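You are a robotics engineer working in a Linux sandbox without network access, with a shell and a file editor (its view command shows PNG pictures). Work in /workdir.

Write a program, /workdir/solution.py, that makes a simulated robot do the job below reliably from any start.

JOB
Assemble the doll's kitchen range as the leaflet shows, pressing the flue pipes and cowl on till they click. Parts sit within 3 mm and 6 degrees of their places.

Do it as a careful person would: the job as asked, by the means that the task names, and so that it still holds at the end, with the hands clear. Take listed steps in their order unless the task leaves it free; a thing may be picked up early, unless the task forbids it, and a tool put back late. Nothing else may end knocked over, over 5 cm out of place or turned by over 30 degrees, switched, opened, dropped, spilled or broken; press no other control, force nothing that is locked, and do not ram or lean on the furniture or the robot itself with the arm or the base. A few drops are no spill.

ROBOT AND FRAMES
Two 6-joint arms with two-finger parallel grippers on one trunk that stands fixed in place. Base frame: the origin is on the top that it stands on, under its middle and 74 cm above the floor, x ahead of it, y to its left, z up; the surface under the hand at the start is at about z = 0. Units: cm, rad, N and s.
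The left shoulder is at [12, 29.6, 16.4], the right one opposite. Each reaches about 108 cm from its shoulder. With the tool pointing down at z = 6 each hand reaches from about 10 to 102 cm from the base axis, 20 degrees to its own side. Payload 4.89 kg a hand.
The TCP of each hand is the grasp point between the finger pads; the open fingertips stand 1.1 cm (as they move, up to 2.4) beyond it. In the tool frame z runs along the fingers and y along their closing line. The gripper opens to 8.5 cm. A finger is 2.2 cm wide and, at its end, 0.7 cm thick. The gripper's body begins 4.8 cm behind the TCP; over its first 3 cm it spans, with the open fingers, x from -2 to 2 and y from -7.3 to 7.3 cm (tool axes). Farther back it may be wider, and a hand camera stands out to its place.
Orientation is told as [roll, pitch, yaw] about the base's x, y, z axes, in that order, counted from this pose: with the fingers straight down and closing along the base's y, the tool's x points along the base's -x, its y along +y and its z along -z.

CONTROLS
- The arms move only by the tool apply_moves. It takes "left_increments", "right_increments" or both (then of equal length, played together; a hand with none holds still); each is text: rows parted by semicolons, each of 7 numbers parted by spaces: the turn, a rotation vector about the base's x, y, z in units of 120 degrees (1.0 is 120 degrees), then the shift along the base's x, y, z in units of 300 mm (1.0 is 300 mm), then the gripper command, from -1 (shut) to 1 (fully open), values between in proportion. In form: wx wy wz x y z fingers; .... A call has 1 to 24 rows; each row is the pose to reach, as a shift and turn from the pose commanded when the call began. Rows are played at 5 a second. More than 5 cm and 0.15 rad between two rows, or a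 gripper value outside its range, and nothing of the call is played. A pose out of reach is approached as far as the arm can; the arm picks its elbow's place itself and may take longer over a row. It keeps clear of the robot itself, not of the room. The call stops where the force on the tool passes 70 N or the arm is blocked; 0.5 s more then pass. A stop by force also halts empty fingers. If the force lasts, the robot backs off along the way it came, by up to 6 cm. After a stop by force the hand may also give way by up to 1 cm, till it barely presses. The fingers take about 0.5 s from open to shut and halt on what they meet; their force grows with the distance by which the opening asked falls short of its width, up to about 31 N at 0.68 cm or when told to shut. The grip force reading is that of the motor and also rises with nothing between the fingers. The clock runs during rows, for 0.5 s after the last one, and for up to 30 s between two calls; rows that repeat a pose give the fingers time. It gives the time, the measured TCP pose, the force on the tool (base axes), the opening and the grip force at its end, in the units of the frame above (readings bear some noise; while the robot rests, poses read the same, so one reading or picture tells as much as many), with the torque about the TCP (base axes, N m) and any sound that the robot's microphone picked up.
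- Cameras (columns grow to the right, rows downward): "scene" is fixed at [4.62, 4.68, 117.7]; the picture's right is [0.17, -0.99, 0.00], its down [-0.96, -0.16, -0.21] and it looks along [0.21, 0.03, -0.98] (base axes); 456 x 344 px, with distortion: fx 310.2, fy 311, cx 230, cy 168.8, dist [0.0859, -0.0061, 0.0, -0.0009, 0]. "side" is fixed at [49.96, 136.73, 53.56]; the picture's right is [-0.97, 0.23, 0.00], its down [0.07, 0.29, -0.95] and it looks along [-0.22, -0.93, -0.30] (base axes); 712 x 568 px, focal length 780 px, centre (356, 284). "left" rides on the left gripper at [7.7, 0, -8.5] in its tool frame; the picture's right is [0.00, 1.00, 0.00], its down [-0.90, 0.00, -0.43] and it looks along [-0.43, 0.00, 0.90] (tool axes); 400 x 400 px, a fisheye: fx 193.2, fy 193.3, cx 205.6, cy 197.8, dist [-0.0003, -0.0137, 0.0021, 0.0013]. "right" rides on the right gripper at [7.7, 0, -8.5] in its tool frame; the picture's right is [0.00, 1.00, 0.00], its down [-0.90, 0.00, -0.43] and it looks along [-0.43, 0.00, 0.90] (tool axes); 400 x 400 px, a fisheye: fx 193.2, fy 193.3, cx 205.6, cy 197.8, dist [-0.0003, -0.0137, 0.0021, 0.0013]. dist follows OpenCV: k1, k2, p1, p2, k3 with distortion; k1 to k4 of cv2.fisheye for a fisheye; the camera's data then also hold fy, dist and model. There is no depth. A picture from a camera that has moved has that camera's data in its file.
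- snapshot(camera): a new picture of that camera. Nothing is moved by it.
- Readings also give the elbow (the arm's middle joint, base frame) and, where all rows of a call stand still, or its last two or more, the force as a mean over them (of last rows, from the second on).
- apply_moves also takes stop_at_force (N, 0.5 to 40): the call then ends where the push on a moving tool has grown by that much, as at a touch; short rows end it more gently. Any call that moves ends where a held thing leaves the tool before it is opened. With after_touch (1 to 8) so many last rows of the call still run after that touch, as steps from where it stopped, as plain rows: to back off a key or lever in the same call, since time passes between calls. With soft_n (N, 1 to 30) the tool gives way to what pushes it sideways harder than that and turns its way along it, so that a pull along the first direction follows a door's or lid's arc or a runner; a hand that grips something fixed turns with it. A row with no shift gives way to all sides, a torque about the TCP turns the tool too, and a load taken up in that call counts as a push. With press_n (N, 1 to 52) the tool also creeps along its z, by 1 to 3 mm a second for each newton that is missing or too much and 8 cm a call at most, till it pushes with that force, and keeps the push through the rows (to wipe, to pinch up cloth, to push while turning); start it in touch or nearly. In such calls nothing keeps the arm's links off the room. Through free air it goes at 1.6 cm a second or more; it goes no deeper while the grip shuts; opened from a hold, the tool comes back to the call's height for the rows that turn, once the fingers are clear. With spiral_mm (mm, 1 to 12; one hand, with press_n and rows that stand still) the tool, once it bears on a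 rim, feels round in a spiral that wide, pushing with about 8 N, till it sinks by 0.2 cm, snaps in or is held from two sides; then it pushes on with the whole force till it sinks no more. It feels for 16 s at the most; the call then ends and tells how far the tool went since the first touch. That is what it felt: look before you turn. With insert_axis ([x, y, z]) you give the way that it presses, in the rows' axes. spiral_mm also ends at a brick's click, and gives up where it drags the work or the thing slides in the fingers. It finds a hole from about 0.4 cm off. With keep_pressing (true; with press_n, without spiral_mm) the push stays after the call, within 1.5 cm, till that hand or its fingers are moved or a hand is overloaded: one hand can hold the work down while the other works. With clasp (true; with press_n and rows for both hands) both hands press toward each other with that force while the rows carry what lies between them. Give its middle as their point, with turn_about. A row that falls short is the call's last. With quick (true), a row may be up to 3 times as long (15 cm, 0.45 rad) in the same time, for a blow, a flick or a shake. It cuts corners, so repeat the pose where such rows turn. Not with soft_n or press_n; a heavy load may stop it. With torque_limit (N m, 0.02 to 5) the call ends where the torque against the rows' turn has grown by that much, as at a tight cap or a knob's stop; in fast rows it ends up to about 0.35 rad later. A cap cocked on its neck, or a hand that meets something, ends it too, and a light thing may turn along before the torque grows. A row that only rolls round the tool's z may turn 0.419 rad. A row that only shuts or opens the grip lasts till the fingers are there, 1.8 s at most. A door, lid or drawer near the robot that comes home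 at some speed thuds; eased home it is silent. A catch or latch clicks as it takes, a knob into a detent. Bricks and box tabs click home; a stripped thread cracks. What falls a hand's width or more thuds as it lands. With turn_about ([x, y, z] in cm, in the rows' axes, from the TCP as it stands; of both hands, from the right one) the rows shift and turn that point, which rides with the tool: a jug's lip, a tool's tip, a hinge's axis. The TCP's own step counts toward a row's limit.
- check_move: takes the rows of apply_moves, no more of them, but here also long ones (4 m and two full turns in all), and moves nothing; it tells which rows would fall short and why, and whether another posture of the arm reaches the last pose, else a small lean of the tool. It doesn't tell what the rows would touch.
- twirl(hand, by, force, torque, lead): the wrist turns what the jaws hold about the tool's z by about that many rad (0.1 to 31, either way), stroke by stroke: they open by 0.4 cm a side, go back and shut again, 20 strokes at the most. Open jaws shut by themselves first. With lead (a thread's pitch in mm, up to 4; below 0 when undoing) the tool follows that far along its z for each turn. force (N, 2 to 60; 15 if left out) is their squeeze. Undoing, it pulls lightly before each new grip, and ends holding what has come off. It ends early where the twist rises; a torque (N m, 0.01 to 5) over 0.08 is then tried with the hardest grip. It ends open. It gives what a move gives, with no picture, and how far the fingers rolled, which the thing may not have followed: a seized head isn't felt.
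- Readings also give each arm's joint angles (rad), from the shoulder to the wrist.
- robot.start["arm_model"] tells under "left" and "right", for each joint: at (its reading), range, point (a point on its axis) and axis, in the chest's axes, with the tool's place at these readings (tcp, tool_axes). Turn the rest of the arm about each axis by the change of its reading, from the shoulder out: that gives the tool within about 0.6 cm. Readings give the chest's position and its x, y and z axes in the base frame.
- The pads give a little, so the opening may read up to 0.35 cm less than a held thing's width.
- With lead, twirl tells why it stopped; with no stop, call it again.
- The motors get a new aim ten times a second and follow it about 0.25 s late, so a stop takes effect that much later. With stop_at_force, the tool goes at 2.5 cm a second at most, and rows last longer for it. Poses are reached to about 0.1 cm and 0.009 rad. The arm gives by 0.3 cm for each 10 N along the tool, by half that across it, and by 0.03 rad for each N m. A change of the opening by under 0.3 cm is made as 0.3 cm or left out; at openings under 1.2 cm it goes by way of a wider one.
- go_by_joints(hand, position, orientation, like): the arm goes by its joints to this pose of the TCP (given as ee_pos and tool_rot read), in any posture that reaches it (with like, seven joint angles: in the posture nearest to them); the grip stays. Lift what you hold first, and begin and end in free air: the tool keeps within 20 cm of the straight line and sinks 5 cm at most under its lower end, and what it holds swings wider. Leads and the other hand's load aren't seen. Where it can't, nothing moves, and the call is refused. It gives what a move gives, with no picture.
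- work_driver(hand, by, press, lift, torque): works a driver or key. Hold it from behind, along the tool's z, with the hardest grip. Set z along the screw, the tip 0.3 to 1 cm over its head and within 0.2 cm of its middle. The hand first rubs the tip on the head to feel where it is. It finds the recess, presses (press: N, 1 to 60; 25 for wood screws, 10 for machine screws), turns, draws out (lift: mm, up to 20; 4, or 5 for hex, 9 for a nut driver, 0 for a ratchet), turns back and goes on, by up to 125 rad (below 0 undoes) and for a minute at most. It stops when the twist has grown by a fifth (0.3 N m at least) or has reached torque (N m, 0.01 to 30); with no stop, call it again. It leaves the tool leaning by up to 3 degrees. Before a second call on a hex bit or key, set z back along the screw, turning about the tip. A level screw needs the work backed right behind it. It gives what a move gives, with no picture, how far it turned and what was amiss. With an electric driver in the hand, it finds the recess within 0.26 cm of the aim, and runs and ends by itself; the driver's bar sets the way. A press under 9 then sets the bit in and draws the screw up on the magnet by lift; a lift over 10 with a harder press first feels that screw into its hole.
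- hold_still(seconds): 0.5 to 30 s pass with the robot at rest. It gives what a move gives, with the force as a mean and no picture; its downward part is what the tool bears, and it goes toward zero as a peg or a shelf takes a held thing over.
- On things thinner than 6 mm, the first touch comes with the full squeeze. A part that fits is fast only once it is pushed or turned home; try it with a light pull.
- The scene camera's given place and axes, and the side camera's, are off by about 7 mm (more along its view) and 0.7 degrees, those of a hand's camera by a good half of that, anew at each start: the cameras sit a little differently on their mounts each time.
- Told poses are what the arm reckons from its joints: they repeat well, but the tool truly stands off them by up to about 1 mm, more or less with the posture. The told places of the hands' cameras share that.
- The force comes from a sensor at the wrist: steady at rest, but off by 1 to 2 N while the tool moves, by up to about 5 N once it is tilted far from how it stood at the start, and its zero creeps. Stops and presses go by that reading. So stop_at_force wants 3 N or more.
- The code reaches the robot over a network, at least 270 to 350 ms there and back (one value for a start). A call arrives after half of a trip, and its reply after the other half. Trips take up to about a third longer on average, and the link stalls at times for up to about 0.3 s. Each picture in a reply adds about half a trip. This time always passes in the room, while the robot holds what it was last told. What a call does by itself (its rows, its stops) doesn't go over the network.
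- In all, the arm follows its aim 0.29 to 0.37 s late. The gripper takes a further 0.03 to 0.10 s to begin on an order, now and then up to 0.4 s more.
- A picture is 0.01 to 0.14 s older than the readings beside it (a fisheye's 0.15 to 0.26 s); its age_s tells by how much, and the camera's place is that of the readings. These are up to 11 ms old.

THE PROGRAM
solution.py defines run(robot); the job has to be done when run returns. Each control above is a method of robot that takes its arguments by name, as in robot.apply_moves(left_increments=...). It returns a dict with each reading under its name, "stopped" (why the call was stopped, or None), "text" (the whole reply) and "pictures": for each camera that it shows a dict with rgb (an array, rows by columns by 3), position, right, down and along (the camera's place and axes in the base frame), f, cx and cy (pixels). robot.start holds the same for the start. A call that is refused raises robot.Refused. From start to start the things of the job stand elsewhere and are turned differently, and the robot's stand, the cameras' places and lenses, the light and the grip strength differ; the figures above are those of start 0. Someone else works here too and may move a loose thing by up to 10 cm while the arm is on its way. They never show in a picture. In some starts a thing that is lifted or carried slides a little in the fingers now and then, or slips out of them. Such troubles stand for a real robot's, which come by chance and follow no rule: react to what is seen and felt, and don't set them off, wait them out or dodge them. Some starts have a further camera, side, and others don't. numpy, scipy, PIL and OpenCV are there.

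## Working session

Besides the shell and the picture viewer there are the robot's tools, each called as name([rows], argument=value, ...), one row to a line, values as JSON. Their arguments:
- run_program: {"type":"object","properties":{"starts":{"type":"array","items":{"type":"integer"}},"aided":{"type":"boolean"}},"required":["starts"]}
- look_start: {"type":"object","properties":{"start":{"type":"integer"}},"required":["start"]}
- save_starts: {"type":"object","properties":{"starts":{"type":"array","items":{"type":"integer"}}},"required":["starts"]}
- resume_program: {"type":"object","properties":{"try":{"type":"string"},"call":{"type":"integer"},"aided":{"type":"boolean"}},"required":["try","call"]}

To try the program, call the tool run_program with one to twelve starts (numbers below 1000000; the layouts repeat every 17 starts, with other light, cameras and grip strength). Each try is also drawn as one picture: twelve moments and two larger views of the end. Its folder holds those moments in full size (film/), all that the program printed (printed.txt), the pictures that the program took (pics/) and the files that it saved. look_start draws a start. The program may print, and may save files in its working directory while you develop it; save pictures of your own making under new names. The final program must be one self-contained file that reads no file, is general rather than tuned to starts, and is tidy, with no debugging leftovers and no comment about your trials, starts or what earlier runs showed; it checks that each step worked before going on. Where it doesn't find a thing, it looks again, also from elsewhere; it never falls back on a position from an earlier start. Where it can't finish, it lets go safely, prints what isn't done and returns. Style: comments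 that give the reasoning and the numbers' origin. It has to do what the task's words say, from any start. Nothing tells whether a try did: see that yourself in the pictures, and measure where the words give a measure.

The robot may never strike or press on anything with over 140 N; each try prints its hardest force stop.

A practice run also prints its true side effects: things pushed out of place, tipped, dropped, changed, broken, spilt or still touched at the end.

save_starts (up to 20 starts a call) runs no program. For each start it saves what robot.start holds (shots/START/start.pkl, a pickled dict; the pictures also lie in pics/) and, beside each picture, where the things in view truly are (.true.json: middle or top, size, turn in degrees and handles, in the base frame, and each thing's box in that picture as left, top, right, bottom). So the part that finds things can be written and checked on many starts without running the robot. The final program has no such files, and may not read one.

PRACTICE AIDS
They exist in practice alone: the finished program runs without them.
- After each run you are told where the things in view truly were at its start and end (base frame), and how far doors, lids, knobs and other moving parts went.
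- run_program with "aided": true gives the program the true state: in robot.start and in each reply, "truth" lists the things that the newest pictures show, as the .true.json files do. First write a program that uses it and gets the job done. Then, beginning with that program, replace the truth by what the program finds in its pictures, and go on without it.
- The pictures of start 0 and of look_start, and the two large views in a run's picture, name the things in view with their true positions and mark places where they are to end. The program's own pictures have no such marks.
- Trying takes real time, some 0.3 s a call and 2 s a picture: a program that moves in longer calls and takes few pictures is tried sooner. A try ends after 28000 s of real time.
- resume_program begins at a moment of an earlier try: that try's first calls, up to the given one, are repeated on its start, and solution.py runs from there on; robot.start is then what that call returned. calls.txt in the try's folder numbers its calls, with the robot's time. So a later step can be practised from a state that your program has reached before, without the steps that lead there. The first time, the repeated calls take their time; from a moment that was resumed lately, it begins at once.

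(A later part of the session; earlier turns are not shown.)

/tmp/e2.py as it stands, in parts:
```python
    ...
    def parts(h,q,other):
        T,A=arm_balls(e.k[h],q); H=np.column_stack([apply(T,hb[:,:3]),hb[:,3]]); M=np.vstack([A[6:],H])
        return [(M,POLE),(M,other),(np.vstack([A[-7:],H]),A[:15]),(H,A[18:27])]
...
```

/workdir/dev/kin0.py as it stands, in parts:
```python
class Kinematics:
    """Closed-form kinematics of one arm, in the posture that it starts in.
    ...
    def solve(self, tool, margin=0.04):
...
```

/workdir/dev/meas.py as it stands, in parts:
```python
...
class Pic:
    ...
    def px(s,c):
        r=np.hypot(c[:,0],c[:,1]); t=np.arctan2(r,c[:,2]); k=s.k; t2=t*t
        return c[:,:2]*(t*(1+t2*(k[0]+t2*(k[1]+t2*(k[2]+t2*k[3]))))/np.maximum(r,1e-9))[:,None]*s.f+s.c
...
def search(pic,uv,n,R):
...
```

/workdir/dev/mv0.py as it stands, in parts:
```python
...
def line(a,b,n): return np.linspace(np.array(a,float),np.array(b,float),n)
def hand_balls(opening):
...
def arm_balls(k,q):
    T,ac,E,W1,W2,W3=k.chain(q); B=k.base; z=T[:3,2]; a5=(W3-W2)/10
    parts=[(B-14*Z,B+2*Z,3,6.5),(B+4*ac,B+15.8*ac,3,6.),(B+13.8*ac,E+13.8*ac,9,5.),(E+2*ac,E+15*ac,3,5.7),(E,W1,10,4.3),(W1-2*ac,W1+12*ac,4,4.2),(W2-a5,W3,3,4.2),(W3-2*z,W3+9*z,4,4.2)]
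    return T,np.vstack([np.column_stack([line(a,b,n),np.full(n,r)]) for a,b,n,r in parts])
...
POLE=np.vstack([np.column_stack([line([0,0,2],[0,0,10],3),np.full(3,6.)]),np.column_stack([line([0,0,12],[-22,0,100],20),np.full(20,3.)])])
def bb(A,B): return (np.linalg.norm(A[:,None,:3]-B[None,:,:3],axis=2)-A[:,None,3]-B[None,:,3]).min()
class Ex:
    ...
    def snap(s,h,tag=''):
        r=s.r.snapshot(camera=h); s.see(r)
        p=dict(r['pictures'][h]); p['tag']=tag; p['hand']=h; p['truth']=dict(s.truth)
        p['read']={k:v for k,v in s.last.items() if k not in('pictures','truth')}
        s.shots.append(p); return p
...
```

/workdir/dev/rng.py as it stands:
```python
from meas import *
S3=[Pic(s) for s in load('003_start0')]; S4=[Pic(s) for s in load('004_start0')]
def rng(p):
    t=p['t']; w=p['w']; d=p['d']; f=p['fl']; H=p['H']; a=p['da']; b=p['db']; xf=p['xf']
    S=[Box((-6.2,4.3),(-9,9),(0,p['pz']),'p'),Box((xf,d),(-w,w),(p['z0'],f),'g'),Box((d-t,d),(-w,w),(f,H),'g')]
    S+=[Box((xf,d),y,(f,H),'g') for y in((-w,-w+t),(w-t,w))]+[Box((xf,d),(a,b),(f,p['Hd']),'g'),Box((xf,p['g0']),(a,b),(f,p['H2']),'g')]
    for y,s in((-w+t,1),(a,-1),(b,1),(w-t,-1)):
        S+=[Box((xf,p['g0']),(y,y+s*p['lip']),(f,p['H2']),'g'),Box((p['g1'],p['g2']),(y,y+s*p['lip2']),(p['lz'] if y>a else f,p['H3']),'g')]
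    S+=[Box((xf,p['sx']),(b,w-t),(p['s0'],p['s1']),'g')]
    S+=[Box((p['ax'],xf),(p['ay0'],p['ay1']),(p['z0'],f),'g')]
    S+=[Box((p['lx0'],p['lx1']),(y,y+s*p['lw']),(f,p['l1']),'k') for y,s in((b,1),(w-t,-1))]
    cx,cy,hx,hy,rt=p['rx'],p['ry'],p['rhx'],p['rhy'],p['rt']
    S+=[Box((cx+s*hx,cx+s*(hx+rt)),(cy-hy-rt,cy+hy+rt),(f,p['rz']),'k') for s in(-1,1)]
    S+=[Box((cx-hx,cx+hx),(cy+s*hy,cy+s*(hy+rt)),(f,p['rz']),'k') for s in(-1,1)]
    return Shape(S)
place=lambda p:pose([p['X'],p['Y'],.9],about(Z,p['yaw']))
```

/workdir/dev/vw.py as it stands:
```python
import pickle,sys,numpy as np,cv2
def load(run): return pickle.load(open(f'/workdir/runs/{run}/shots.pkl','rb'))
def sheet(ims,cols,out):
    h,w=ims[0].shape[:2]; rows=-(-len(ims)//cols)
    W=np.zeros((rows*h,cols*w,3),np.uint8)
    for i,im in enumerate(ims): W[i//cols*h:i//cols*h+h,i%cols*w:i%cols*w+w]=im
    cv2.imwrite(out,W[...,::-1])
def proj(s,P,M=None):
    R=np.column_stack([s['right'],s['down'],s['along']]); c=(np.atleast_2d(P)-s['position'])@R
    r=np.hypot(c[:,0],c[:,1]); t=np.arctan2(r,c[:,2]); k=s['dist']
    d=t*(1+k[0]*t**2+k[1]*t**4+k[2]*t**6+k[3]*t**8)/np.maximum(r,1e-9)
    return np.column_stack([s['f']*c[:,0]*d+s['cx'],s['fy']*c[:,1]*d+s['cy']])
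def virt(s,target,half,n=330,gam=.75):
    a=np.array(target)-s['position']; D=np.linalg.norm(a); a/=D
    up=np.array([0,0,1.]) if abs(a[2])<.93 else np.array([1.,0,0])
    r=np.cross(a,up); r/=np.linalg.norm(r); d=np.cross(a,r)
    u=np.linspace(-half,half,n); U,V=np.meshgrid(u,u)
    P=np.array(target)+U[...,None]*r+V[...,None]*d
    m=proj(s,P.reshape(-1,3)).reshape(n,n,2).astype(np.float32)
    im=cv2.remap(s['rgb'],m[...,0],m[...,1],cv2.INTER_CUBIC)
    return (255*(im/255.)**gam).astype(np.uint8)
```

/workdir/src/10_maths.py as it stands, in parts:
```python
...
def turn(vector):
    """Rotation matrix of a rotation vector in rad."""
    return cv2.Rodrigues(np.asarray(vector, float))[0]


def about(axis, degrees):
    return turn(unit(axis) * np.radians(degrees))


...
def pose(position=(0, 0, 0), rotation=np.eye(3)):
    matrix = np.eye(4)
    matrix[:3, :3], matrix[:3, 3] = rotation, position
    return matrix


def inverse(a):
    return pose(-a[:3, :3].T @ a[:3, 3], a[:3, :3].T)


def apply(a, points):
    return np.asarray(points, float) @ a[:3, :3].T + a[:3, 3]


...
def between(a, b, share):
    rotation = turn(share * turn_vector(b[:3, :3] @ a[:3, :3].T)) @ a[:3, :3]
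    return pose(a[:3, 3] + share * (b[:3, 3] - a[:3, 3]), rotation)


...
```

```bash
cd /workdir; ls runs/006_start0 runs/006_start0/film; grep -v check_move runs/006_start0/calls.txt | cut -c1-220 | head -30; python3 -c "
import cv2
im=cv2.imread('runs/006_start0/film.png'); print(im.shape); cv2.imwrite('/tmp/a.png',cv2.resize(im,None,fx=.7,fy=.7,interpolation=cv2.INTER_AREA))"
```

```text
runs/006_start0:
calls.txt
film
film.png
pics
printed.txt
probes.pkl
shots.pkl
solution.py

runs/006_start0/film:
00_0s.png
01_18s.png
02_28s.png
03_44s.png
04_61s.png
05_76s.png
06_87s.png
07_106s.png
08_125s.png
09_146s.png
10_164s.png
11_184s.png
1 2.0 s apply_moves
2 7.3 s apply_moves
3 9.6 s apply_moves
4 10.1 s snapshot
115 61.0 s apply_moves
176 89.3 s apply_moves
177 92.1 s apply_moves
178 95.3 s apply_moves
179 100.8 s apply_moves
180 103.6 s apply_moves
181 104.0 s snapshot
292 155.2 s apply_moves
353 184.2 s apply_moves
(1000, 1280, 3)
```

View /tmp/a.png

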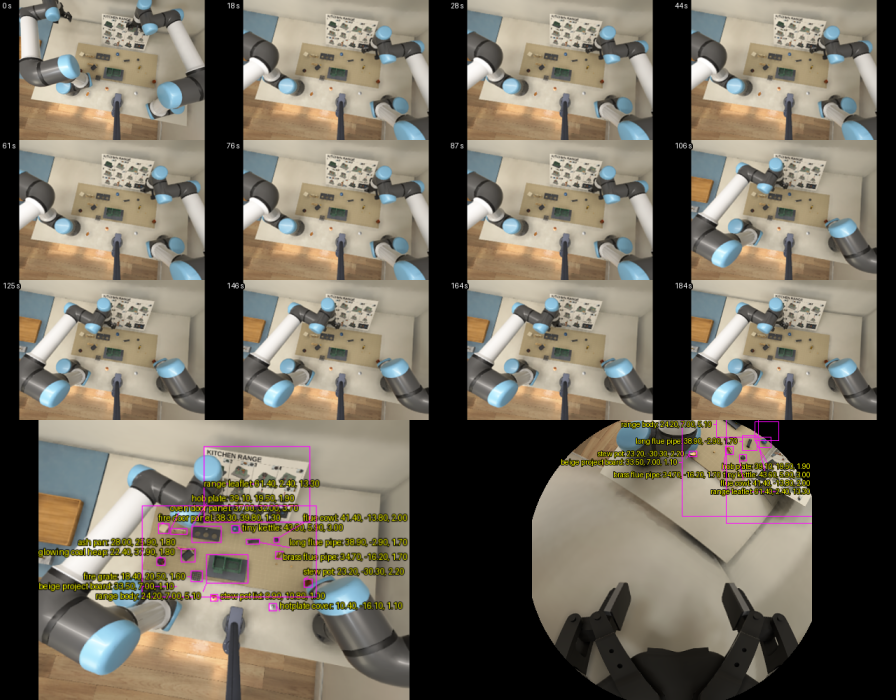

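```bash
cd /workdir && cat > /tmp/room.py <<'E'
import pickle,numpy as np,cv2
from vw import *
ims=[]
xs=np.arange(95,-35,-.8); ys=np.arange(110,-100,-.8); Yg,Xg=np.meshgrid(ys,xs); P=np.stack([Xg,Yg,0*Xg],-1).reshape(-1,3)
for i in range(17):
    s=pickle.load(open(f'shots/{i}/start.pkl','rb'))['pictures']['scene']
    R=np.column_stack([s['right'],s['down'],s['along']]); c=(P-s['position'])@R
    K=np.array([[s['f'],0,s['cx']],[0,s.get('fy',s['f']),s['cy']],[0,0,1]])
    m=cv2.projectPoints(c,np.zeros(3),np.zeros(3),K,np.array(s.get('dist',[0]*5),float))[0].reshape(len(xs),len(ys),2).astype(np.float32)
    im=cv2.remap(s['rgb'],m[...,0],m[...,1],cv2.INTER_LINEAR)
    for y in(-60,-70,60): im[::3,int((110-y)/.8)]=(255,0,0)
    for x in(70,-10): im[int((95-x)/.8),::3]=(255,0,0)
    cv2.putText(im,str(i),(3,14),0,.5,(255,255,0),1); ims.append(im)
sheet(ims,5,'/tmp/a.png')
E
./py /tmp/room.py
```

```text
(no output)
```

View /tmp/a.png

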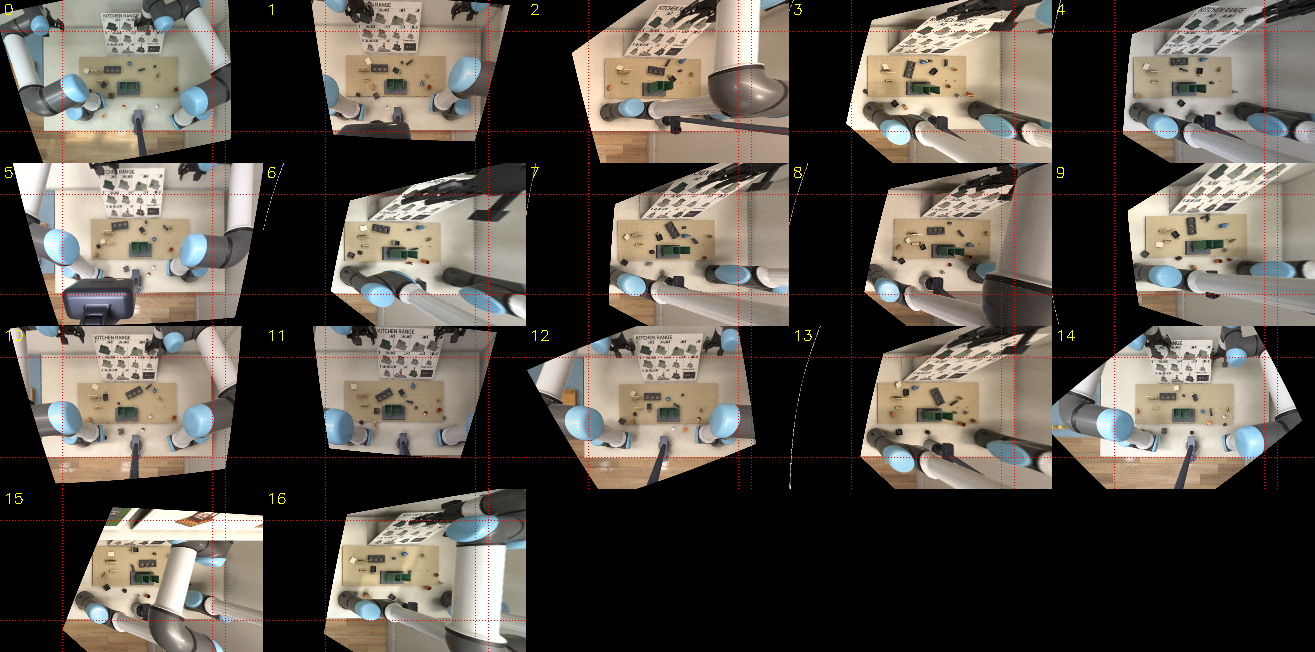

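```bash
cd /workdir && cat > /tmp/room2.py <<'E'
import pickle,numpy as np,cv2
from vw import *
ims=[]
for i in range(17):
    p=pickle.load(open(f'shots/{i}/start.pkl','rb'))['pictures']
    print(i,[(c,np.round(p[c]['position']),np.round(p[c]['along'],2)) for c in p if c in('scene','side')])
for i,c in((15,'scene'),(14,'scene'),(12,'scene'),(5,'scene')):
    s=pickle.load(open(f'shots/{i}/start.pkl','rb'))['pictures'][c]; ims.append(s['rgb'])
sheet(ims,2,'/tmp/a.png')
E
./py /tmp/room2.py
```

```text
0 [('scene', array([  5.,   5., 118.]), array([ 0.21,  0.03, -0.98])), ('side', array([ 50., 137.,  54.]), array([-0.22, -0.93, -0.3 ]))]
1 [('scene', array([-10.,  -3., 106.]), array([ 0.36, -0.02, -0.93])), ('side', array([ 25., -47., 140.]), array([-0.01,  0.31, -0.95]))]
2 [('scene', array([-10., 111.,  99.]), array([ 0.19, -0.72, -0.67])), ('side', array([ 35., 147., 123.]), array([-0.11, -0.74, -0.67]))]
3 [('scene', array([45., 85., 69.]), array([-0.19, -0.75, -0.64])), ('side', array([  0.,   2., 110.]), array([ 0.24, -0.  , -0.97]))]
4 [('scene', array([30., 82., 65.]), array([-0.07, -0.78, -0.63])), ('side', array([ -4.,   5., 107.]), array([ 0.27, -0.03, -0.96]))]
5 [('scene', array([-11.,  -7., 110.]), array([ 0.32,  0.01, -0.95])), ('side', array([ 28., -38., 143.]), array([-0.08,  0.24, -0.97]))]
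6 [('scene', array([37., 86., 60.]), array([-0.17, -0.81, -0.56])), ('side', array([  7.,  -1., 105.]), array([ 0.26,  0.09, -0.96]))]
7 [('scene', array([24., 81., 69.]), array([-0.05, -0.8 , -0.6 ])), ('side', array([  1.,   0., 114.]), array([ 0.23, -0.09, -0.97]))]
8 [('scene', array([39., 68., 71.]), array([-0.17, -0.71, -0.68])), ('side', array([ -2.,  -3., 112.]), array([ 0.26, -0.08, -0.96]))]
9 [('scene', array([14., 87., 65.]), array([ 0.1 , -0.82, -0.57])), ('side', array([-49., 134., 100.]), array([ 0.4 , -0.76, -0.51]))]
10 [('scene', array([ -3.,  -1., 109.]), array([ 0.29,  0.03, -0.96])), ('side', array([-29., -46.,  80.]), array([ 0.51,  0.57, -0.65]))]
11 [('scene', array([ -5.,   4., 103.]), array([ 0.38, -0.03, -0.93])), ('side', array([ 23., -41., 136.]), array([ 0.01,  0.32, -0.95]))]
12 [('scene', array([ -2.,  -7., 105.]), array([ 0.26,  0.1 , -0.96])), ('side', array([ 24.,  84., 115.]), array([-0.04, -0.61, -0.79]))]
13 [('scene', array([39., 77., 62.]), array([-0.18, -0.81, -0.56])), ('side', array([  8.,  -9., 107.]), array([ 0.25,  0.17, -0.95]))]
14 [('scene', array([  5.,  -9., 106.]), array([ 0.16,  0.12, -0.98])), ('side', array([ 24.,  42., 140.]), array([-0.05, -0.26, -0.96]))]
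15 [('scene', array([ 49.,  85., 107.]), array([-0.26, -0.65, -0.72])), ('side', array([-11.,   4., 108.]), array([ 0.32, -0.18, -0.93]))]
16 [('scene', array([ 37., 103.,  95.]), array([-0.14, -0.74, -0.66])), ('side', array([-39.,  86.,  95.]), array([ 0.49, -0.6 , -0.63]))]
```

View /tmp/a.png

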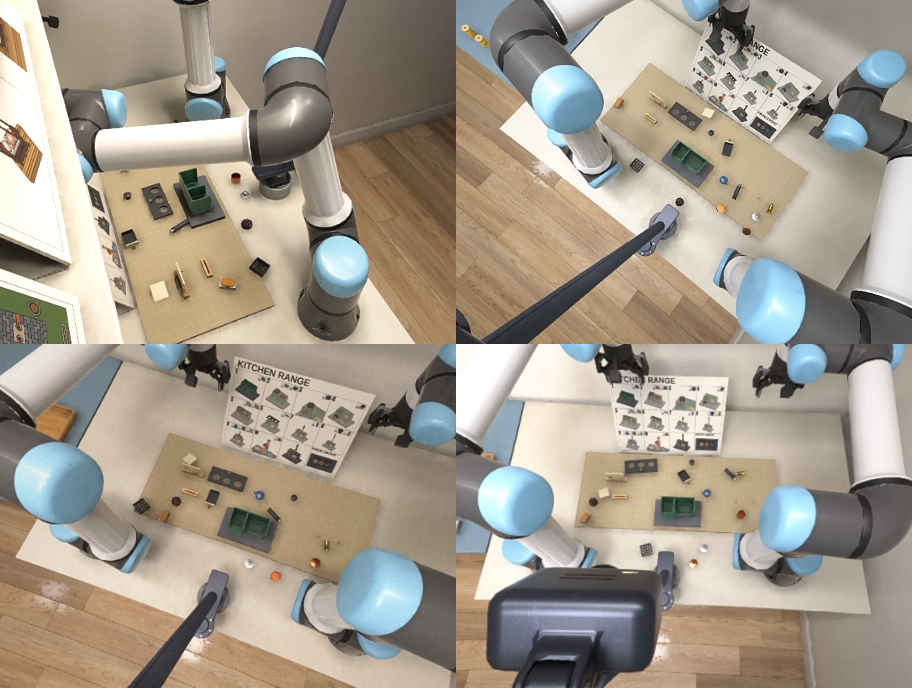

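```bash
cd /workdir
cat > dev/prb.py <<'E'
import pickle,re,collections
for f in('src/10_maths.py','src/20_shapes.py','dev/kin0.py','dev/mv0.py'): exec(open('/workdir/'+f).read())
st=pickle.load(open('/workdir/shots/0/start.pkl','rb')); K={h:Kinematics(h,st) for h in('left','right')}
D=[];cnt=collections.Counter()
for h,qo,g,probes,t in pickle.load(open('/workdir/runs/006_start0/probes.pkl','rb')):
    m=re.search(r'\(row (\d+): (.*?); short by ([\d.]+) cm and ([\d.]+)',t)
    if not m: cnt[t[:60]]+=1; continue
    r=int(m[1]); p=[p for p in probes if p[0]==r]
    cnt[m[2],bool(p)]+=1
    if not p: continue
    _,A,B=p[0]; T=between(B,A,float(m[3])/12); q=K[h].solve(T,-.1)
    if q is not None: D.append(dict(h=h,qo=qo,g=g,T=T,q=q,why=m[2],w=float(m[4]),A=A,B=B))
if __name__=='__main__':
    print(cnt); np.set_printoptions(suppress=True,precision=1,linewidth=200)
    an=sum([[n]*k for n,k in(('base',3),('sh',3),('upper',9),('elbow',3),('fore',10),('w1',4),('w2',3),('w3',4))],[])
    G=collections.defaultdict(list)
    for d in D:
        hb=hand_balls(4.25*(d['g']+1)); hn=['pad']*21+['link']*34; hn=hn*2+['body']*3+['box']*2+['cam','arm']
        h=d['h']; o='left' if h=='right' else 'right'
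        T,A=arm_balls(K[h],d['q']); H=np.column_stack([apply(T,hb[:,:3]),hb[:,3]]); To,O=arm_balls(K[o],d['qo'])
        M=np.vstack([A,H]); mn=an+hn
        O=np.vstack([O,POLE,A]); on=['o_'+n for n in an]+['foot']*3+['mast']*20+['s_'+n for n in an]
        E=np.linalg.norm(M[:,None,:3]-O[None,:,:3],axis=2)-M[:,None,3]-O[None,:,3]
        k=len(an)+23; E[:6]=99; E[:32,k:]=99; E[32:39,k+15:]=99; E[39:,k+27:]=99
        if 'other' in d['why']: E[:,len(an):]=99
        else: E[:,:len(an)]=99
        i,j=np.unravel_index(E.argmin(),E.shape); G[d['why'][-12:],on[j],mn[i],d['g']].append(E[i,j])
    for k in sorted(G): print(k,np.sort(G[k]))
E
./py dev/prb.py
```

```text
Counter({("the arm would meet the robot's body", True): 219, ('the arm would meet the other arm', True): 99, ('joint 6 at its end (1 is at the shoulder)', False): 18, ("the arm would meet the robot's body", False): 2, 'every row is in reach': 1, ('joint 6 at its end (1 is at the shoulder)', True): 1})
('he other arm', 'o_base', 'box', -1) [0.7 0.8]
('he other arm', 'o_base', 'box', 1.0) [-1.   1.1  1.2  1.3  1.4]
('he other arm', 'o_base', 'cam', -1) [1.2]
('he other arm', 'o_base', 'cam', 1.0) [-0.1  1.1  1.4  1.6]
('he other arm', 'o_base', 'link', -1) [0.3 1.3 1.5]
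('he other arm', 'o_base', 'link', 1.0) [1.9 2.4]
('he other arm', 'o_base', 'pad', 1.0) [0.3 0.5]
('he other arm', 'o_base', 'w3', -1) [1.1 1.1]
('he other arm', 'o_base', 'w3', 1.0) [-0.5 -0.4 -0.2  0.1  0.4  0.9  2.1]
('he other arm', 'o_elbow', 'w3', 1.0) [4.4 4.5]
('he other arm', 'o_sh', 'box', -1) [-0.6 -0. ]
('he other arm', 'o_sh', 'box', 1.0) [1.8 2.1]
('he other arm', 'o_sh', 'cam', -1) [0.5 0.9]
('he other arm', 'o_sh', 'cam', 1.0) [0.4 0.7 0.8 1.2]
('he other arm', 'o_sh', 'link', -1) [0.4 0.6 0.8 0.9 0.9 0.9 1.  1.1 1.4 2.3 2.9 3.4]
('he other arm', 'o_sh', 'link', 1.0) [0.2 0.3 0.4 0.5 0.5 0.6 0.8 0.9 1.  1.1 1.3 1.3 1.6 1.6 1.6]
('he other arm', 'o_sh', 'pad', -1) [1.2 2.6]
('he other arm', 'o_sh', 'pad', 1.0) [0.9 1.  2.  2.9 3.4]
('he other arm', 'o_sh', 'w2', 1.0) [0.2]
('he other arm', 'o_sh', 'w3', 1.0) [1.9 2.6]
('he other arm', 'o_upper', 'box', 1.0) [0.5]
('he other arm', 'o_upper', 'cam', -1) [0.1 0.6 2.3]
('he other arm', 'o_upper', 'cam', 1.0) [2.3]
('he other arm', 'o_upper', 'link', -1) [0.5]
('he other arm', 'o_upper', 'link', 1.0) [2.]
('he other arm', 'o_upper', 'pad', 1.0) [1.6]
('he other arm', 'o_upper', 'w3', -1) [0.1 0.7 1.7 2. ]
('he other arm', 'o_upper', 'w3', 1.0) [-0.4 -0.3  0.   0.3  0.8  1.1  1.3  1.8  2.8  3.7]
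('he shoulder)', 'foot', 'box', 1.0) [-4.3]
("robot's body", 'foot', 'box', -1) [-2.9]
("robot's body", 'foot', 'box', 1.0) [-3.6 -3.4]
("robot's body", 'foot', 'cam', -1) [-4.6 -4.5 -4.4 -2.6 -2.1]
("robot's body", 'foot', 'cam', 1.0) [-4.3 -4.3 -4.2 -3.1 -2.9 -2.9 -2.8 -2.6 -2.5 -2.1 -1.2]
("robot's body", 'foot', 'link', 1.0) [-3.8 -3.5 -3.4 -3.3 -3.3 -3.3 -3.2 -3.2 -3.1 -3.  -2.7 -2.7 -2.5 -2.4 -2.3 -1.8 -1.  -0.6]
("robot's body", 'foot', 'pad', -1) [-2.3 -2.3 -0.4 -0.2]
("robot's body", 'foot', 'pad', 1.0) [-3.8 -3.5 -3.2 -3.1 -2.6 -2.5 -2.5 -2.5 -1.6 -1.2 -1.2 -1.1 -1.  -1.  -0.8 -0.7 -0.4]
("robot's body", 'foot', 'w2', 1.0) [-2.5]
("robot's body", 'foot', 'w3', -1) [-1.6]
("robot's body", 'mast', 'box', 1.0) [-2.2]
("robot's body", 'mast', 'cam', -1) [-1.6 -1.4 -1.3 -1.3 -0.4]
("robot's body", 'mast', 'cam', 1.0) [-1.3]
("robot's body", 'mast', 'elbow', -1) [-0.8 -0.5  1.7  3.4  3.8  3.9  6.9]
("robot's body", 'mast', 'elbow', 1.0) [0.1 0.1 0.2 2.4 2.4 3.4 3.4 3.6 3.8 3.8 3.8 4.  4.4 4.7 8.5 9.7]
("robot's body", 'mast', 'link', -1) [-0.2]
("robot's body", 'mast', 'link', 1.0) [-1.  -0.8]
("robot's body", 'mast', 'pad', 1.0) [-1.5 -1.1]
("robot's body", 'mast', 'w2', -1) [-1.8 -1.3 -0.8 -0.3 -0.3]
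("robot's body", 'mast', 'w2', 1.0) [-1.8 -1.7 -1.2 -0.5 -0.5 -0.5 -0.2 -0.1 -0.   0.1]
("robot's body", 'mast', 'w3', -1) [-0.9 -0.8]
("robot's body", 'mast', 'w3', 1.0) [-1.6 -1.5 -1.4 -1.2 -1.  -1.  -1.  -0.9]
("robot's body", 's_base', 'link', -1) [1.9 2.3]
("robot's body", 's_base', 'link', 1.0) [2.  3.2 3.3]
("robot's body", 's_base', 'pad', -1) [0.9 1.8 2.3 2.3 3.  3.9]
("robot's body", 's_base', 'pad', 1.0) [1.6 1.6 1.7 3.6 4.1]
("robot's body", 's_sh', 'box', -1) [2.2]
("robot's body", 's_sh', 'cam', -1) [1.2 1.3 1.5 1.6 1.9 2.  2.1 2.6]
("robot's body", 's_sh', 'cam', 1.0) [2.  2.3 2.4 2.7 2.8]
("robot's body", 's_sh', 'link', -1) [0.8 1.5 1.7 1.9 2.1 2.5 2.6 2.7 2.8 3.1 3.2 3.3]
("robot's body", 's_sh', 'link', 1.0) [1.2 1.9 1.9 2.  2.1 2.3 2.3 2.4 2.5 2.5 3.  3.  3.1 3.2 3.2 3.7]
("robot's body", 's_sh', 'pad', -1) [1.9 2.  3.2 3.4 3.4]
("robot's body", 's_sh', 'pad', 1.0) [0.9 1.9 2.  2.  2.4 2.5 2.7 2.8]
("robot's body", 's_upper', 'w2', -1) [3.8 3.8 3.9 3.9 4.  4.  4.  4.  4.2 4.2 4.3 4.3 4.6]
("robot's body", 's_upper', 'w2', 1.0) [3.5 3.7 4.  4.  4.1 4.1 4.2 4.2 4.2 4.2 4.2 4.3 4.3]
("robot's body", 's_upper', 'w3', 1.0) [2.7]
```

```bash
cd /workdir && cat > /tmp/prb2.py <<'E'
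from prb import *
np.set_printoptions(suppress=True,precision=2,linewidth=200)
rows=[]
for d in D:
    if 'body' not in d['why']: continue
    hb=hand_balls(4.25*(d['g']+1)); T,A=arm_balls(K[d['h']],d['q']); H=np.column_stack([apply(T,hb[:,:3]),hb[:,3]])
    s=min(bb(np.vstack([A[-7:],H]),A[:15]),bb(H,A[18:27]))
    if s<4.7: continue
    M=np.vstack([A[6:],H]); rows.append((d,M))
    if bb(M,POLE)>0.05 : print(d['h'],d['q'],A[15,:3],A[17,:3],T[:3,3],round(bb(M,POLE),1),round(s,1))
def mast(x):
    return np.vstack([np.column_stack([line([x[0],0,0],[x[0],0,x[1]],8),np.full(8,x[2])]),np.column_stack([line([x[3],0,x[1]],[x[4],0,80],40),np.full(40,x[5])])])
f=lambda x:np.array([bb(M,mast(x)) for d,M in rows])
r=optimize.least_squares(f,[0,10,3,0,-15,2.5],loss='cauchy',f_scale=.5); print(r.x,np.sort(f(r.x)).round(1))
E
./py /tmp/prb2.py; cat > /tmp/m.py <<'E'
from rng import *
ims=[]
for P in S3+S4:
    c=apply(inverse(P.told),[[0,0,6]]); D=np.linalg.norm(c); uv=P.px(c)[0]
    if D<30 and 40<uv[0]<360 and 30<uv[1]<260 and c[0,2]>0: ims.append((D,P))
from vw import virt
print([(round(d),P.told[:3,3].round()) for d,P in ims])
sheet([virt(P.d,[0,0,6],11,330) for d,P in sorted(ims,key=lambda a:a[0])[:4]],4,'/tmp/a.png')
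E
./py /tmp/m.py
```

```text
right [1.33 0.92 0.59 0.85 2.03 2.17] [12.26 -8.68 42.13] [-0.36 -5.53 42.13] [19.66 24.11 21.07] 0.2 7.9
right [ 1.51  0.24  1.61  1.46  1.79 -0.5 ] [  4.62 -31.87  57.72] [ -8.36 -31.07  57.72] [ 0.75  6.63 21.44] 0.1 9.7
right [ 1.18  0.89  1.59  3.24  1.39 -0.86] [ 16.57 -10.77  43.32] [ 4.54 -5.86 43.32] [20.23 39.59  2.37] 4.7 14.8
right [1.17 0.58 1.7  2.41 1.15 0.77] [ 13.23 -19.86  52.03] [  1.26 -14.78  52.03] [10.27 27.52  5.82] 9.7 16.9
right [ 1.3   0.84  1.31  2.34  1.96 -0.09] [ 12.6  -11.04  44.85] [ 0.09 -7.53 44.85] [23.25 34.92  3.61] 2.4 12.0
right [ 1.06  0.9   1.11  1.81  0.99 -0.66] [ 20.37 -11.99  42.94] [ 9.   -5.68 42.94] [18.8  36.06  4.4 ] 8.5 17.4
right [1.43 0.75 1.31 1.69 1.81 1.05] [  8.08 -13.05  47.53] [ -4.79 -11.22  47.53] [ 7.31 22.77  3.5 ] 3.4 12.7
right [1.2  0.91 1.08 1.98 1.57 0.03] [ 16.32 -10.05  42.55] [ 4.21 -5.32 42.55] [22.39 36.85  2.6 ] 4.0 14.6
right [ 1.2   0.96  0.95  1.91  1.57 -0.18] [16.76 -8.8  40.75] [ 4.64 -4.09 40.75] [23.16 39.12  3.55] 3.6 14.5
right [1.34 0.92 0.81 1.32 2.26 2.56] [11.83 -8.74 42.31] [-0.82 -5.74 42.31] [25.07 29.69 14.97] 0.1 7.5
right [1.22 0.91 1.19 1.12 1.1  2.28] [15.7  -9.84 42.53] [ 3.5  -5.35 42.53] [ 2.22 18.15  2.46] 3.4 15.7
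right [ 1.24  0.79  1.23  2.02  1.57 -0.53] [ 13.83 -12.85  46.4 ] [ 1.52 -8.65 46.4 ] [17.68 33.77  5.28] 4.4 13.7
right [1.21 0.89 1.11 2.   1.57 0.7 ] [ 15.71 -10.41  43.21] [ 3.54 -5.84 43.21] [21.05 36.31  2.63] 3.8 14.6
right [1.24 0.83 1.67 3.55 1.59 2.89] [ 14.32 -11.55  44.95] [ 2.02 -7.33 44.95] [19.88 38.52  9.92] 3.8 12.9
right [1.33 0.92 0.71 0.84 1.57 0.41] [12.13 -8.65 42.12] [-0.49 -5.55 42.12] [ 7.92 22.34 15.62] 0.1 12.0
right [1.24 0.84 1.13 1.97 1.57 0.94] [ 14.33 -11.43  44.82] [ 2.03 -7.23 44.82] [18.44 35.85  5.29] 3.8 14.5
right [ 1.11  0.9   1.12  1.72  1.03 -0.18] [ 18.96 -11.3   42.88] [ 7.31 -5.54 42.88] [14.76 34.07  3.08] 6.9 17.1
right [1.32 0.75 1.29 1.82 1.7  0.65] [ 11.4  -13.32  47.38] [ -1.18 -10.05  47.38] [13.32 26.64  3.73] 3.9 13.5
right [1.21 0.92 1.65 3.6  1.37 1.03] [16.01 -9.59 42.11] [ 3.83 -5.03 42.11] [17.34 39.88  5.69] 3.4 14.0
right [1.26 0.8  1.44 2.66 1.7  0.08] [ 13.49 -12.32  45.98] [ 1.12 -8.33 45.98] [20.83 37.32  3.62] 3.8 13.8
[ -0.18   7.1    3.77   0.03 -14.48   2.06] [-1.1 -0.9 -0.8 -0.8 -0.7 -0.7 -0.7 -0.6 -0.6 -0.5 -0.5 -0.5 -0.5 -0.4 -0.4 -0.4 -0.4 -0.4 -0.4 -0.4 -0.3 -0.3 -0.3 -0.3 -0.2 -0.2 -0.2 -0.2 -0.2 -0.2 -0.2 -0.2 -0.2 -0.2 -0.2 -0.2 -0.2 -0.2 -0.1
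 -0.1 -0.1 -0.1 -0.1 -0.1 -0.1 -0.1 -0.1 -0.1 -0.  -0.  -0.   0.   0.   0.   0.   0.   0.   0.1  0.1  0.1  0.1  0.1  0.1  0.1  0.1  0.1  0.2  0.2  0.2  0.2  0.2  0.2  0.2  0.2  0.3  0.3  0.4  0.4
  0.4  0.5  0.5  0.6  0.7  0.7  0.7  0.8  0.8  0.8  0.8  0.8  0.9  1.   1.1  1.3  1.3  1.4  1.5  1.6  1.7  1.8  1.8  2.   2.8  3.9  3.9  4.   4.1  4.1  4.1  4.3  4.3  4.3  4.5  4.8  5.1  7.4  9.1
 10.1]
[(29, array([19., -2., 28.])), (19, array([ 8., 11., 19.])), (12, array([ 7., -4., 14.])), (26, array([ 20., -16.,   4.]))]
```

View /tmp/a.png

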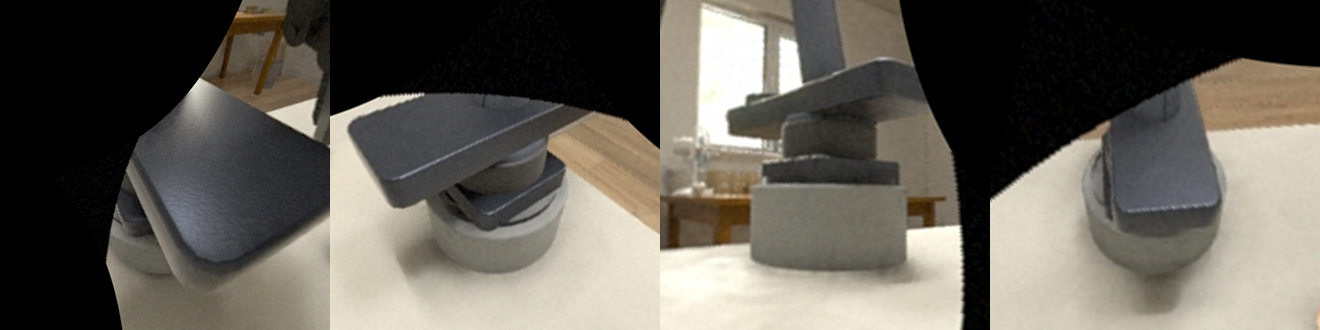

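```bash
cd /workdir
cat > /tmp/pp.py <<'E'
from prt import *
np.set_printoptions(suppress=True,precision=3,linewidth=200)
out=pickle.load(open('/workdir/dev/parts.pkl','rb')); P={}
for n,p in out.items():
    mk,d,ids,c,R=M[n]
    if n=='fire door panel':
        R=about(Z,-114)@about(Y,-18)@np.column_stack([-Z*-1,-X,Y*-1])
        if np.linalg.det(R)<0: R[:,2]*=-1
        c=np.array([38.3,39.8,1.3])-R@[-.5,0,1.9]
    T=pose(np.array(c)+[p['x_'],p['y_'],p['z_']],turn([p['a_'],p['b_'],p['c_']])@R); P[n]=T.round(4).tolist()
    print(n,T[:3,3],T[:3,:3].T.ravel().round(2),{k:round(float(p[k]),2) for k in d})
b=pickle.load(open('/workdir/dev/par0.pkl','rb')); print({k:round(float(v),3) for k,v in b.items()})
open('/workdir/dev/p0.py','w').write('P0={k:np.array(v) for k,v in %r.items()}\n'%P)
E
./py /tmp/pp.py
```

```text
fire grate [18.43  20.515  0.923] [-1.    0.04 -0.   -0.04 -1.    0.   -0.    0.    1.  ] {'a': 2.11, 'i': 1.81, 'h': 1.31, 'c': 0.96, 'b': 0.2, 'f': 0.29}
glowing coal heap [22.288 37.933  0.981] [ 1. -0.  0.  0.  1. -0. -0.  0.  1.] {'r0': 1.65, 'z1': 0.92, 'r1': 1.64, 'z2': 1.34, 'r2': 1.31, 'h': 1.68, 'r3': 0.72}
loaf tin [ 2.743 26.975  0.029] [-0.29 -0.96 -0.    0.96 -0.29 -0.    0.   -0.    1.  ] {'x': 1.17, 'y': 2.1, 'h': 1.35, 'H': 1.99, 'a': 1.01, 'b': 1.88, 'c': 0.37}
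ash pan [29.376 24.696  0.833] [-0.77  0.64 -0.   -0.64 -0.77  0.    0.    0.    1.  ] {'L': 5.11, 'w': 1.55, 'h': 1.37, 't': 0.28, 't0': 0.29, 'ft': 0.23, 'fw': 1.73, 'f0': 0.06, 'f1': 1.83, 'kz': 0.92, 'fl': 0.38, 'krs': 0.2, 'kl0': 0.5, 'kr': 0.46, 'kl1': 1.22, 'kl2': 1.38, 'kr2': 0.3}
fire door panel [40.061 39.183  1.823] [ 0.12  0.29  0.95  0.39  0.86 -0.32 -0.91  0.41 -0.01] {'t': 0.16, 'w': 2.13, 'h': 3.73, 'ky': -1.2, 'kz': 1.96, 'krs': 0.12, 'kl0': 0.5, 'kr': 0.36, 'kl1': 0.85, 'kl2': 0.94, 'kr2': 0.22}
oven door panel [37.474 31.99   0.853] [ 1.  0. -0. -0.  1. -0.  0.  0.  1.] {'t': 0.17, 'w': 3.42, 'h': 5.74, 'ky': -2.34, 'kz': 2.93, 'krs': 0.15, 'kl0': 0.42, 'kr': 0.41, 'kl1': 0.85, 'kl2': 1.05, 'kr2': 0.24}
hob plate [39.057 19.467  0.944] [ 1.  0.  0. -0.  1. -0. -0.  0.  1.] {'d': 2.9, 'w': 6.6, 'z0': 0.45, 'z1': 1.04, 'pr': 0.47, 'p1': 1.71, 'p2': 2.08, 'pr2': 0.3, 'px': 2.14, 'hr': 1.3, 'hx': -0.71, 'hy': 4.11, 'rx': -2.92, 'rw': 5.96, 'rz': 0.52, 'rr': 0.06}
long flue pipe [39.699 -5.919  1.655] [-0.    0.01 -1.   -0.96 -0.28  0.   -0.28  0.96  0.01] {'r': 0.75, 'R': 0.82, 'R1': 0.82, 'L': 5.22, 'c0': 0.7, 'c1': 0.29, 'pr': 0.49, 'p1': 0.73, 'p2': 0.92, 'pr2': 0.34, 'hr': 0.53}
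brass flue pipe [ 32.944 -15.597   1.825] [ 0.01 -0.   -1.    0.38  0.92 -0.    0.92 -0.38  0.01] {'r': 0.72, 'R': 0.78, 'R1': 0.79, 'L': 2.76, 'c0': 0.78, 'c1': 0.34, 'pr': 0.49, 'p1': 0.78, 'p2': 0.93, 'pr2': 0.29, 'hr': 0.5}
flue cowl [ 41.4   -13.847   0.878] [ 1. -0. -0.  0.  1.  0.  0. -0.  1.] {'r': 0.81, 'z1': 1.21, 'R': 1.14, 'z2': 1.38, 'h': 2.08, 'r2': 0.18}
stew pot [ 23.216 -30.343   0.899] [-0.24 -0.97  0.    0.97 -0.24 -0.    0.   -0.    1.  ] {'R': 1.55, 'r0': 1.07, 'z0': 0.35, 'r1': 1.39, 'z1': 0.58, 'h': 2.61, 'hx': 0.39, 'hy': 1.88, 'hz': 2.19, 'fl': 0.7, 'ri': 1.35}
hotplate cover [ 10.412 -16.126  -0.033] [ 1. -0. -0.  0.  1.  0.  0. -0.  1.] {'r0': 1.06, 'z0': 0.42, 'R': 1.55, 'z1': 0.64, 'z2': 0.73, 'rs': 0.37, 'z3': 1.25, 'rk': 0.6, 'z4': 2.03, 'h': 2.17, 'rt': 0.42}
stew pot lid [ 9.918 10.74   0.053] [ 1.  0. -0. -0.  1. -0.  0.  0.  1.] {'r0': 1.22, 'z0': 0.48, 'R': 1.54, 'z1': 0.67, 'z2': 1.04, 'rs': 0.3, 'z3': 1.24, 'rk': 0.49, 'z4': 1.82, 'h': 1.84, 'rt': 0.47}
tiny kettle [43.795  6.156  0.766] [ 0.79 -0.62 -0.    0.62  0.79 -0.    0.   -0.    1.  ] {'r0': 0.98, 'z0': 0.41, 'r1': 1.34, 'z1': 0.96, 'R': 1.55, 'z2': 1.86, 'R2': 1.56, 'z3': 2.47, 'r3': 1.29, 'z4': 2.83, 'r4': 0.26, 'z5': 3.18, 's0': 1.43, 'sy1': 2.02, 's1': 1.95, 'sy2': 2.18, 's2': 2.56, 'sr': 0.17, 'ha': 1.09, 'hz': 2.53, 'hb': 1.51, 'hr': 0.14}
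holder1 [30.057 30.096  0.877] [ 1.    0.01 -0.   -0.01  1.    0.    0.   -0.    1.  ] {'a': 0.82, 'b': 2.75, 'h': 1.2, 'sa': 0.1, 'sb': 2.28}
holder2 [37.505 32.03   0.953] [ 1.  0. -0. -0.  1.  0.  0. -0.  1.] {'a': 0.93, 'b': 4.03, 'h': 1.17, 'sa': 0.22, 'sb': 3.47}
peg1 [ 29.98  -15.492   0.864] [ 1. -0. -0.  0.  1. -0.  0.  0.  1.] {'r': 0.42, 'h1': 0.67, 'h': 0.84, 'r2': 0.32}
peg2 [ 30.061 -22.517   0.892] [ 1. -0. -0.  0.  1. -0.  0.  0.  1.] {'r': 0.42, 'h1': 0.61, 'h': 0.86, 'r2': 0.29}
{'X': 25.181, 'Y': 6.943, 'yaw': 0.046, 'pz': 1.143, 'xf': -2.794, 'xb': 3.726, 'w': 6.214, 'z0': 2.392, 'he_r0': -0.16, 'he_r1': -0.037, 'he_r2': 0.315, 'he_r3': -0.0, 'he_r4': 0.01, 'he_r5': -0.004, 't': 0.292, 'd': 2.793, 'fl': 2.812, 'H': 8.4, 'H2': 8.409, 'da': 1.097, 'db': 1.508, 'g0': -2.626, 'g1': -2.207, 'g2': -2.014, 'lip': 0.397, 'lip2': 0.396, 'lz': 4.6, 'sx': -2.027, 's0': 4.343, 's1': 4.609, 'ax': -4.177, 'ay0': 1.769, 'ay1': 5.726, 'lx0': -2.041, 'lx1': 2.5, 'lw': 0.39, 'l0': 4.57, 'l1': 4.575, 'rx': 0.243, 'ry': -2.391, 'rhx': 1.257, 'rhy': 2.18, 'rt': 0.412, 'rz': 3.081, 'Hd': 8.4, 'H3': 8.405, 'ga': 0.011, 'gx': 1.948, 'gy': 1.266, 'gz': -7.827, 'gl1': 1.743, 'gl2': 2.606, 'he_l0': -0.067, 'he_l1': 0.455, 'he_l2': 0.17, 'he_l3': 0.001, 'he_l4': 0.009, 'he_l5': -0.001}
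```

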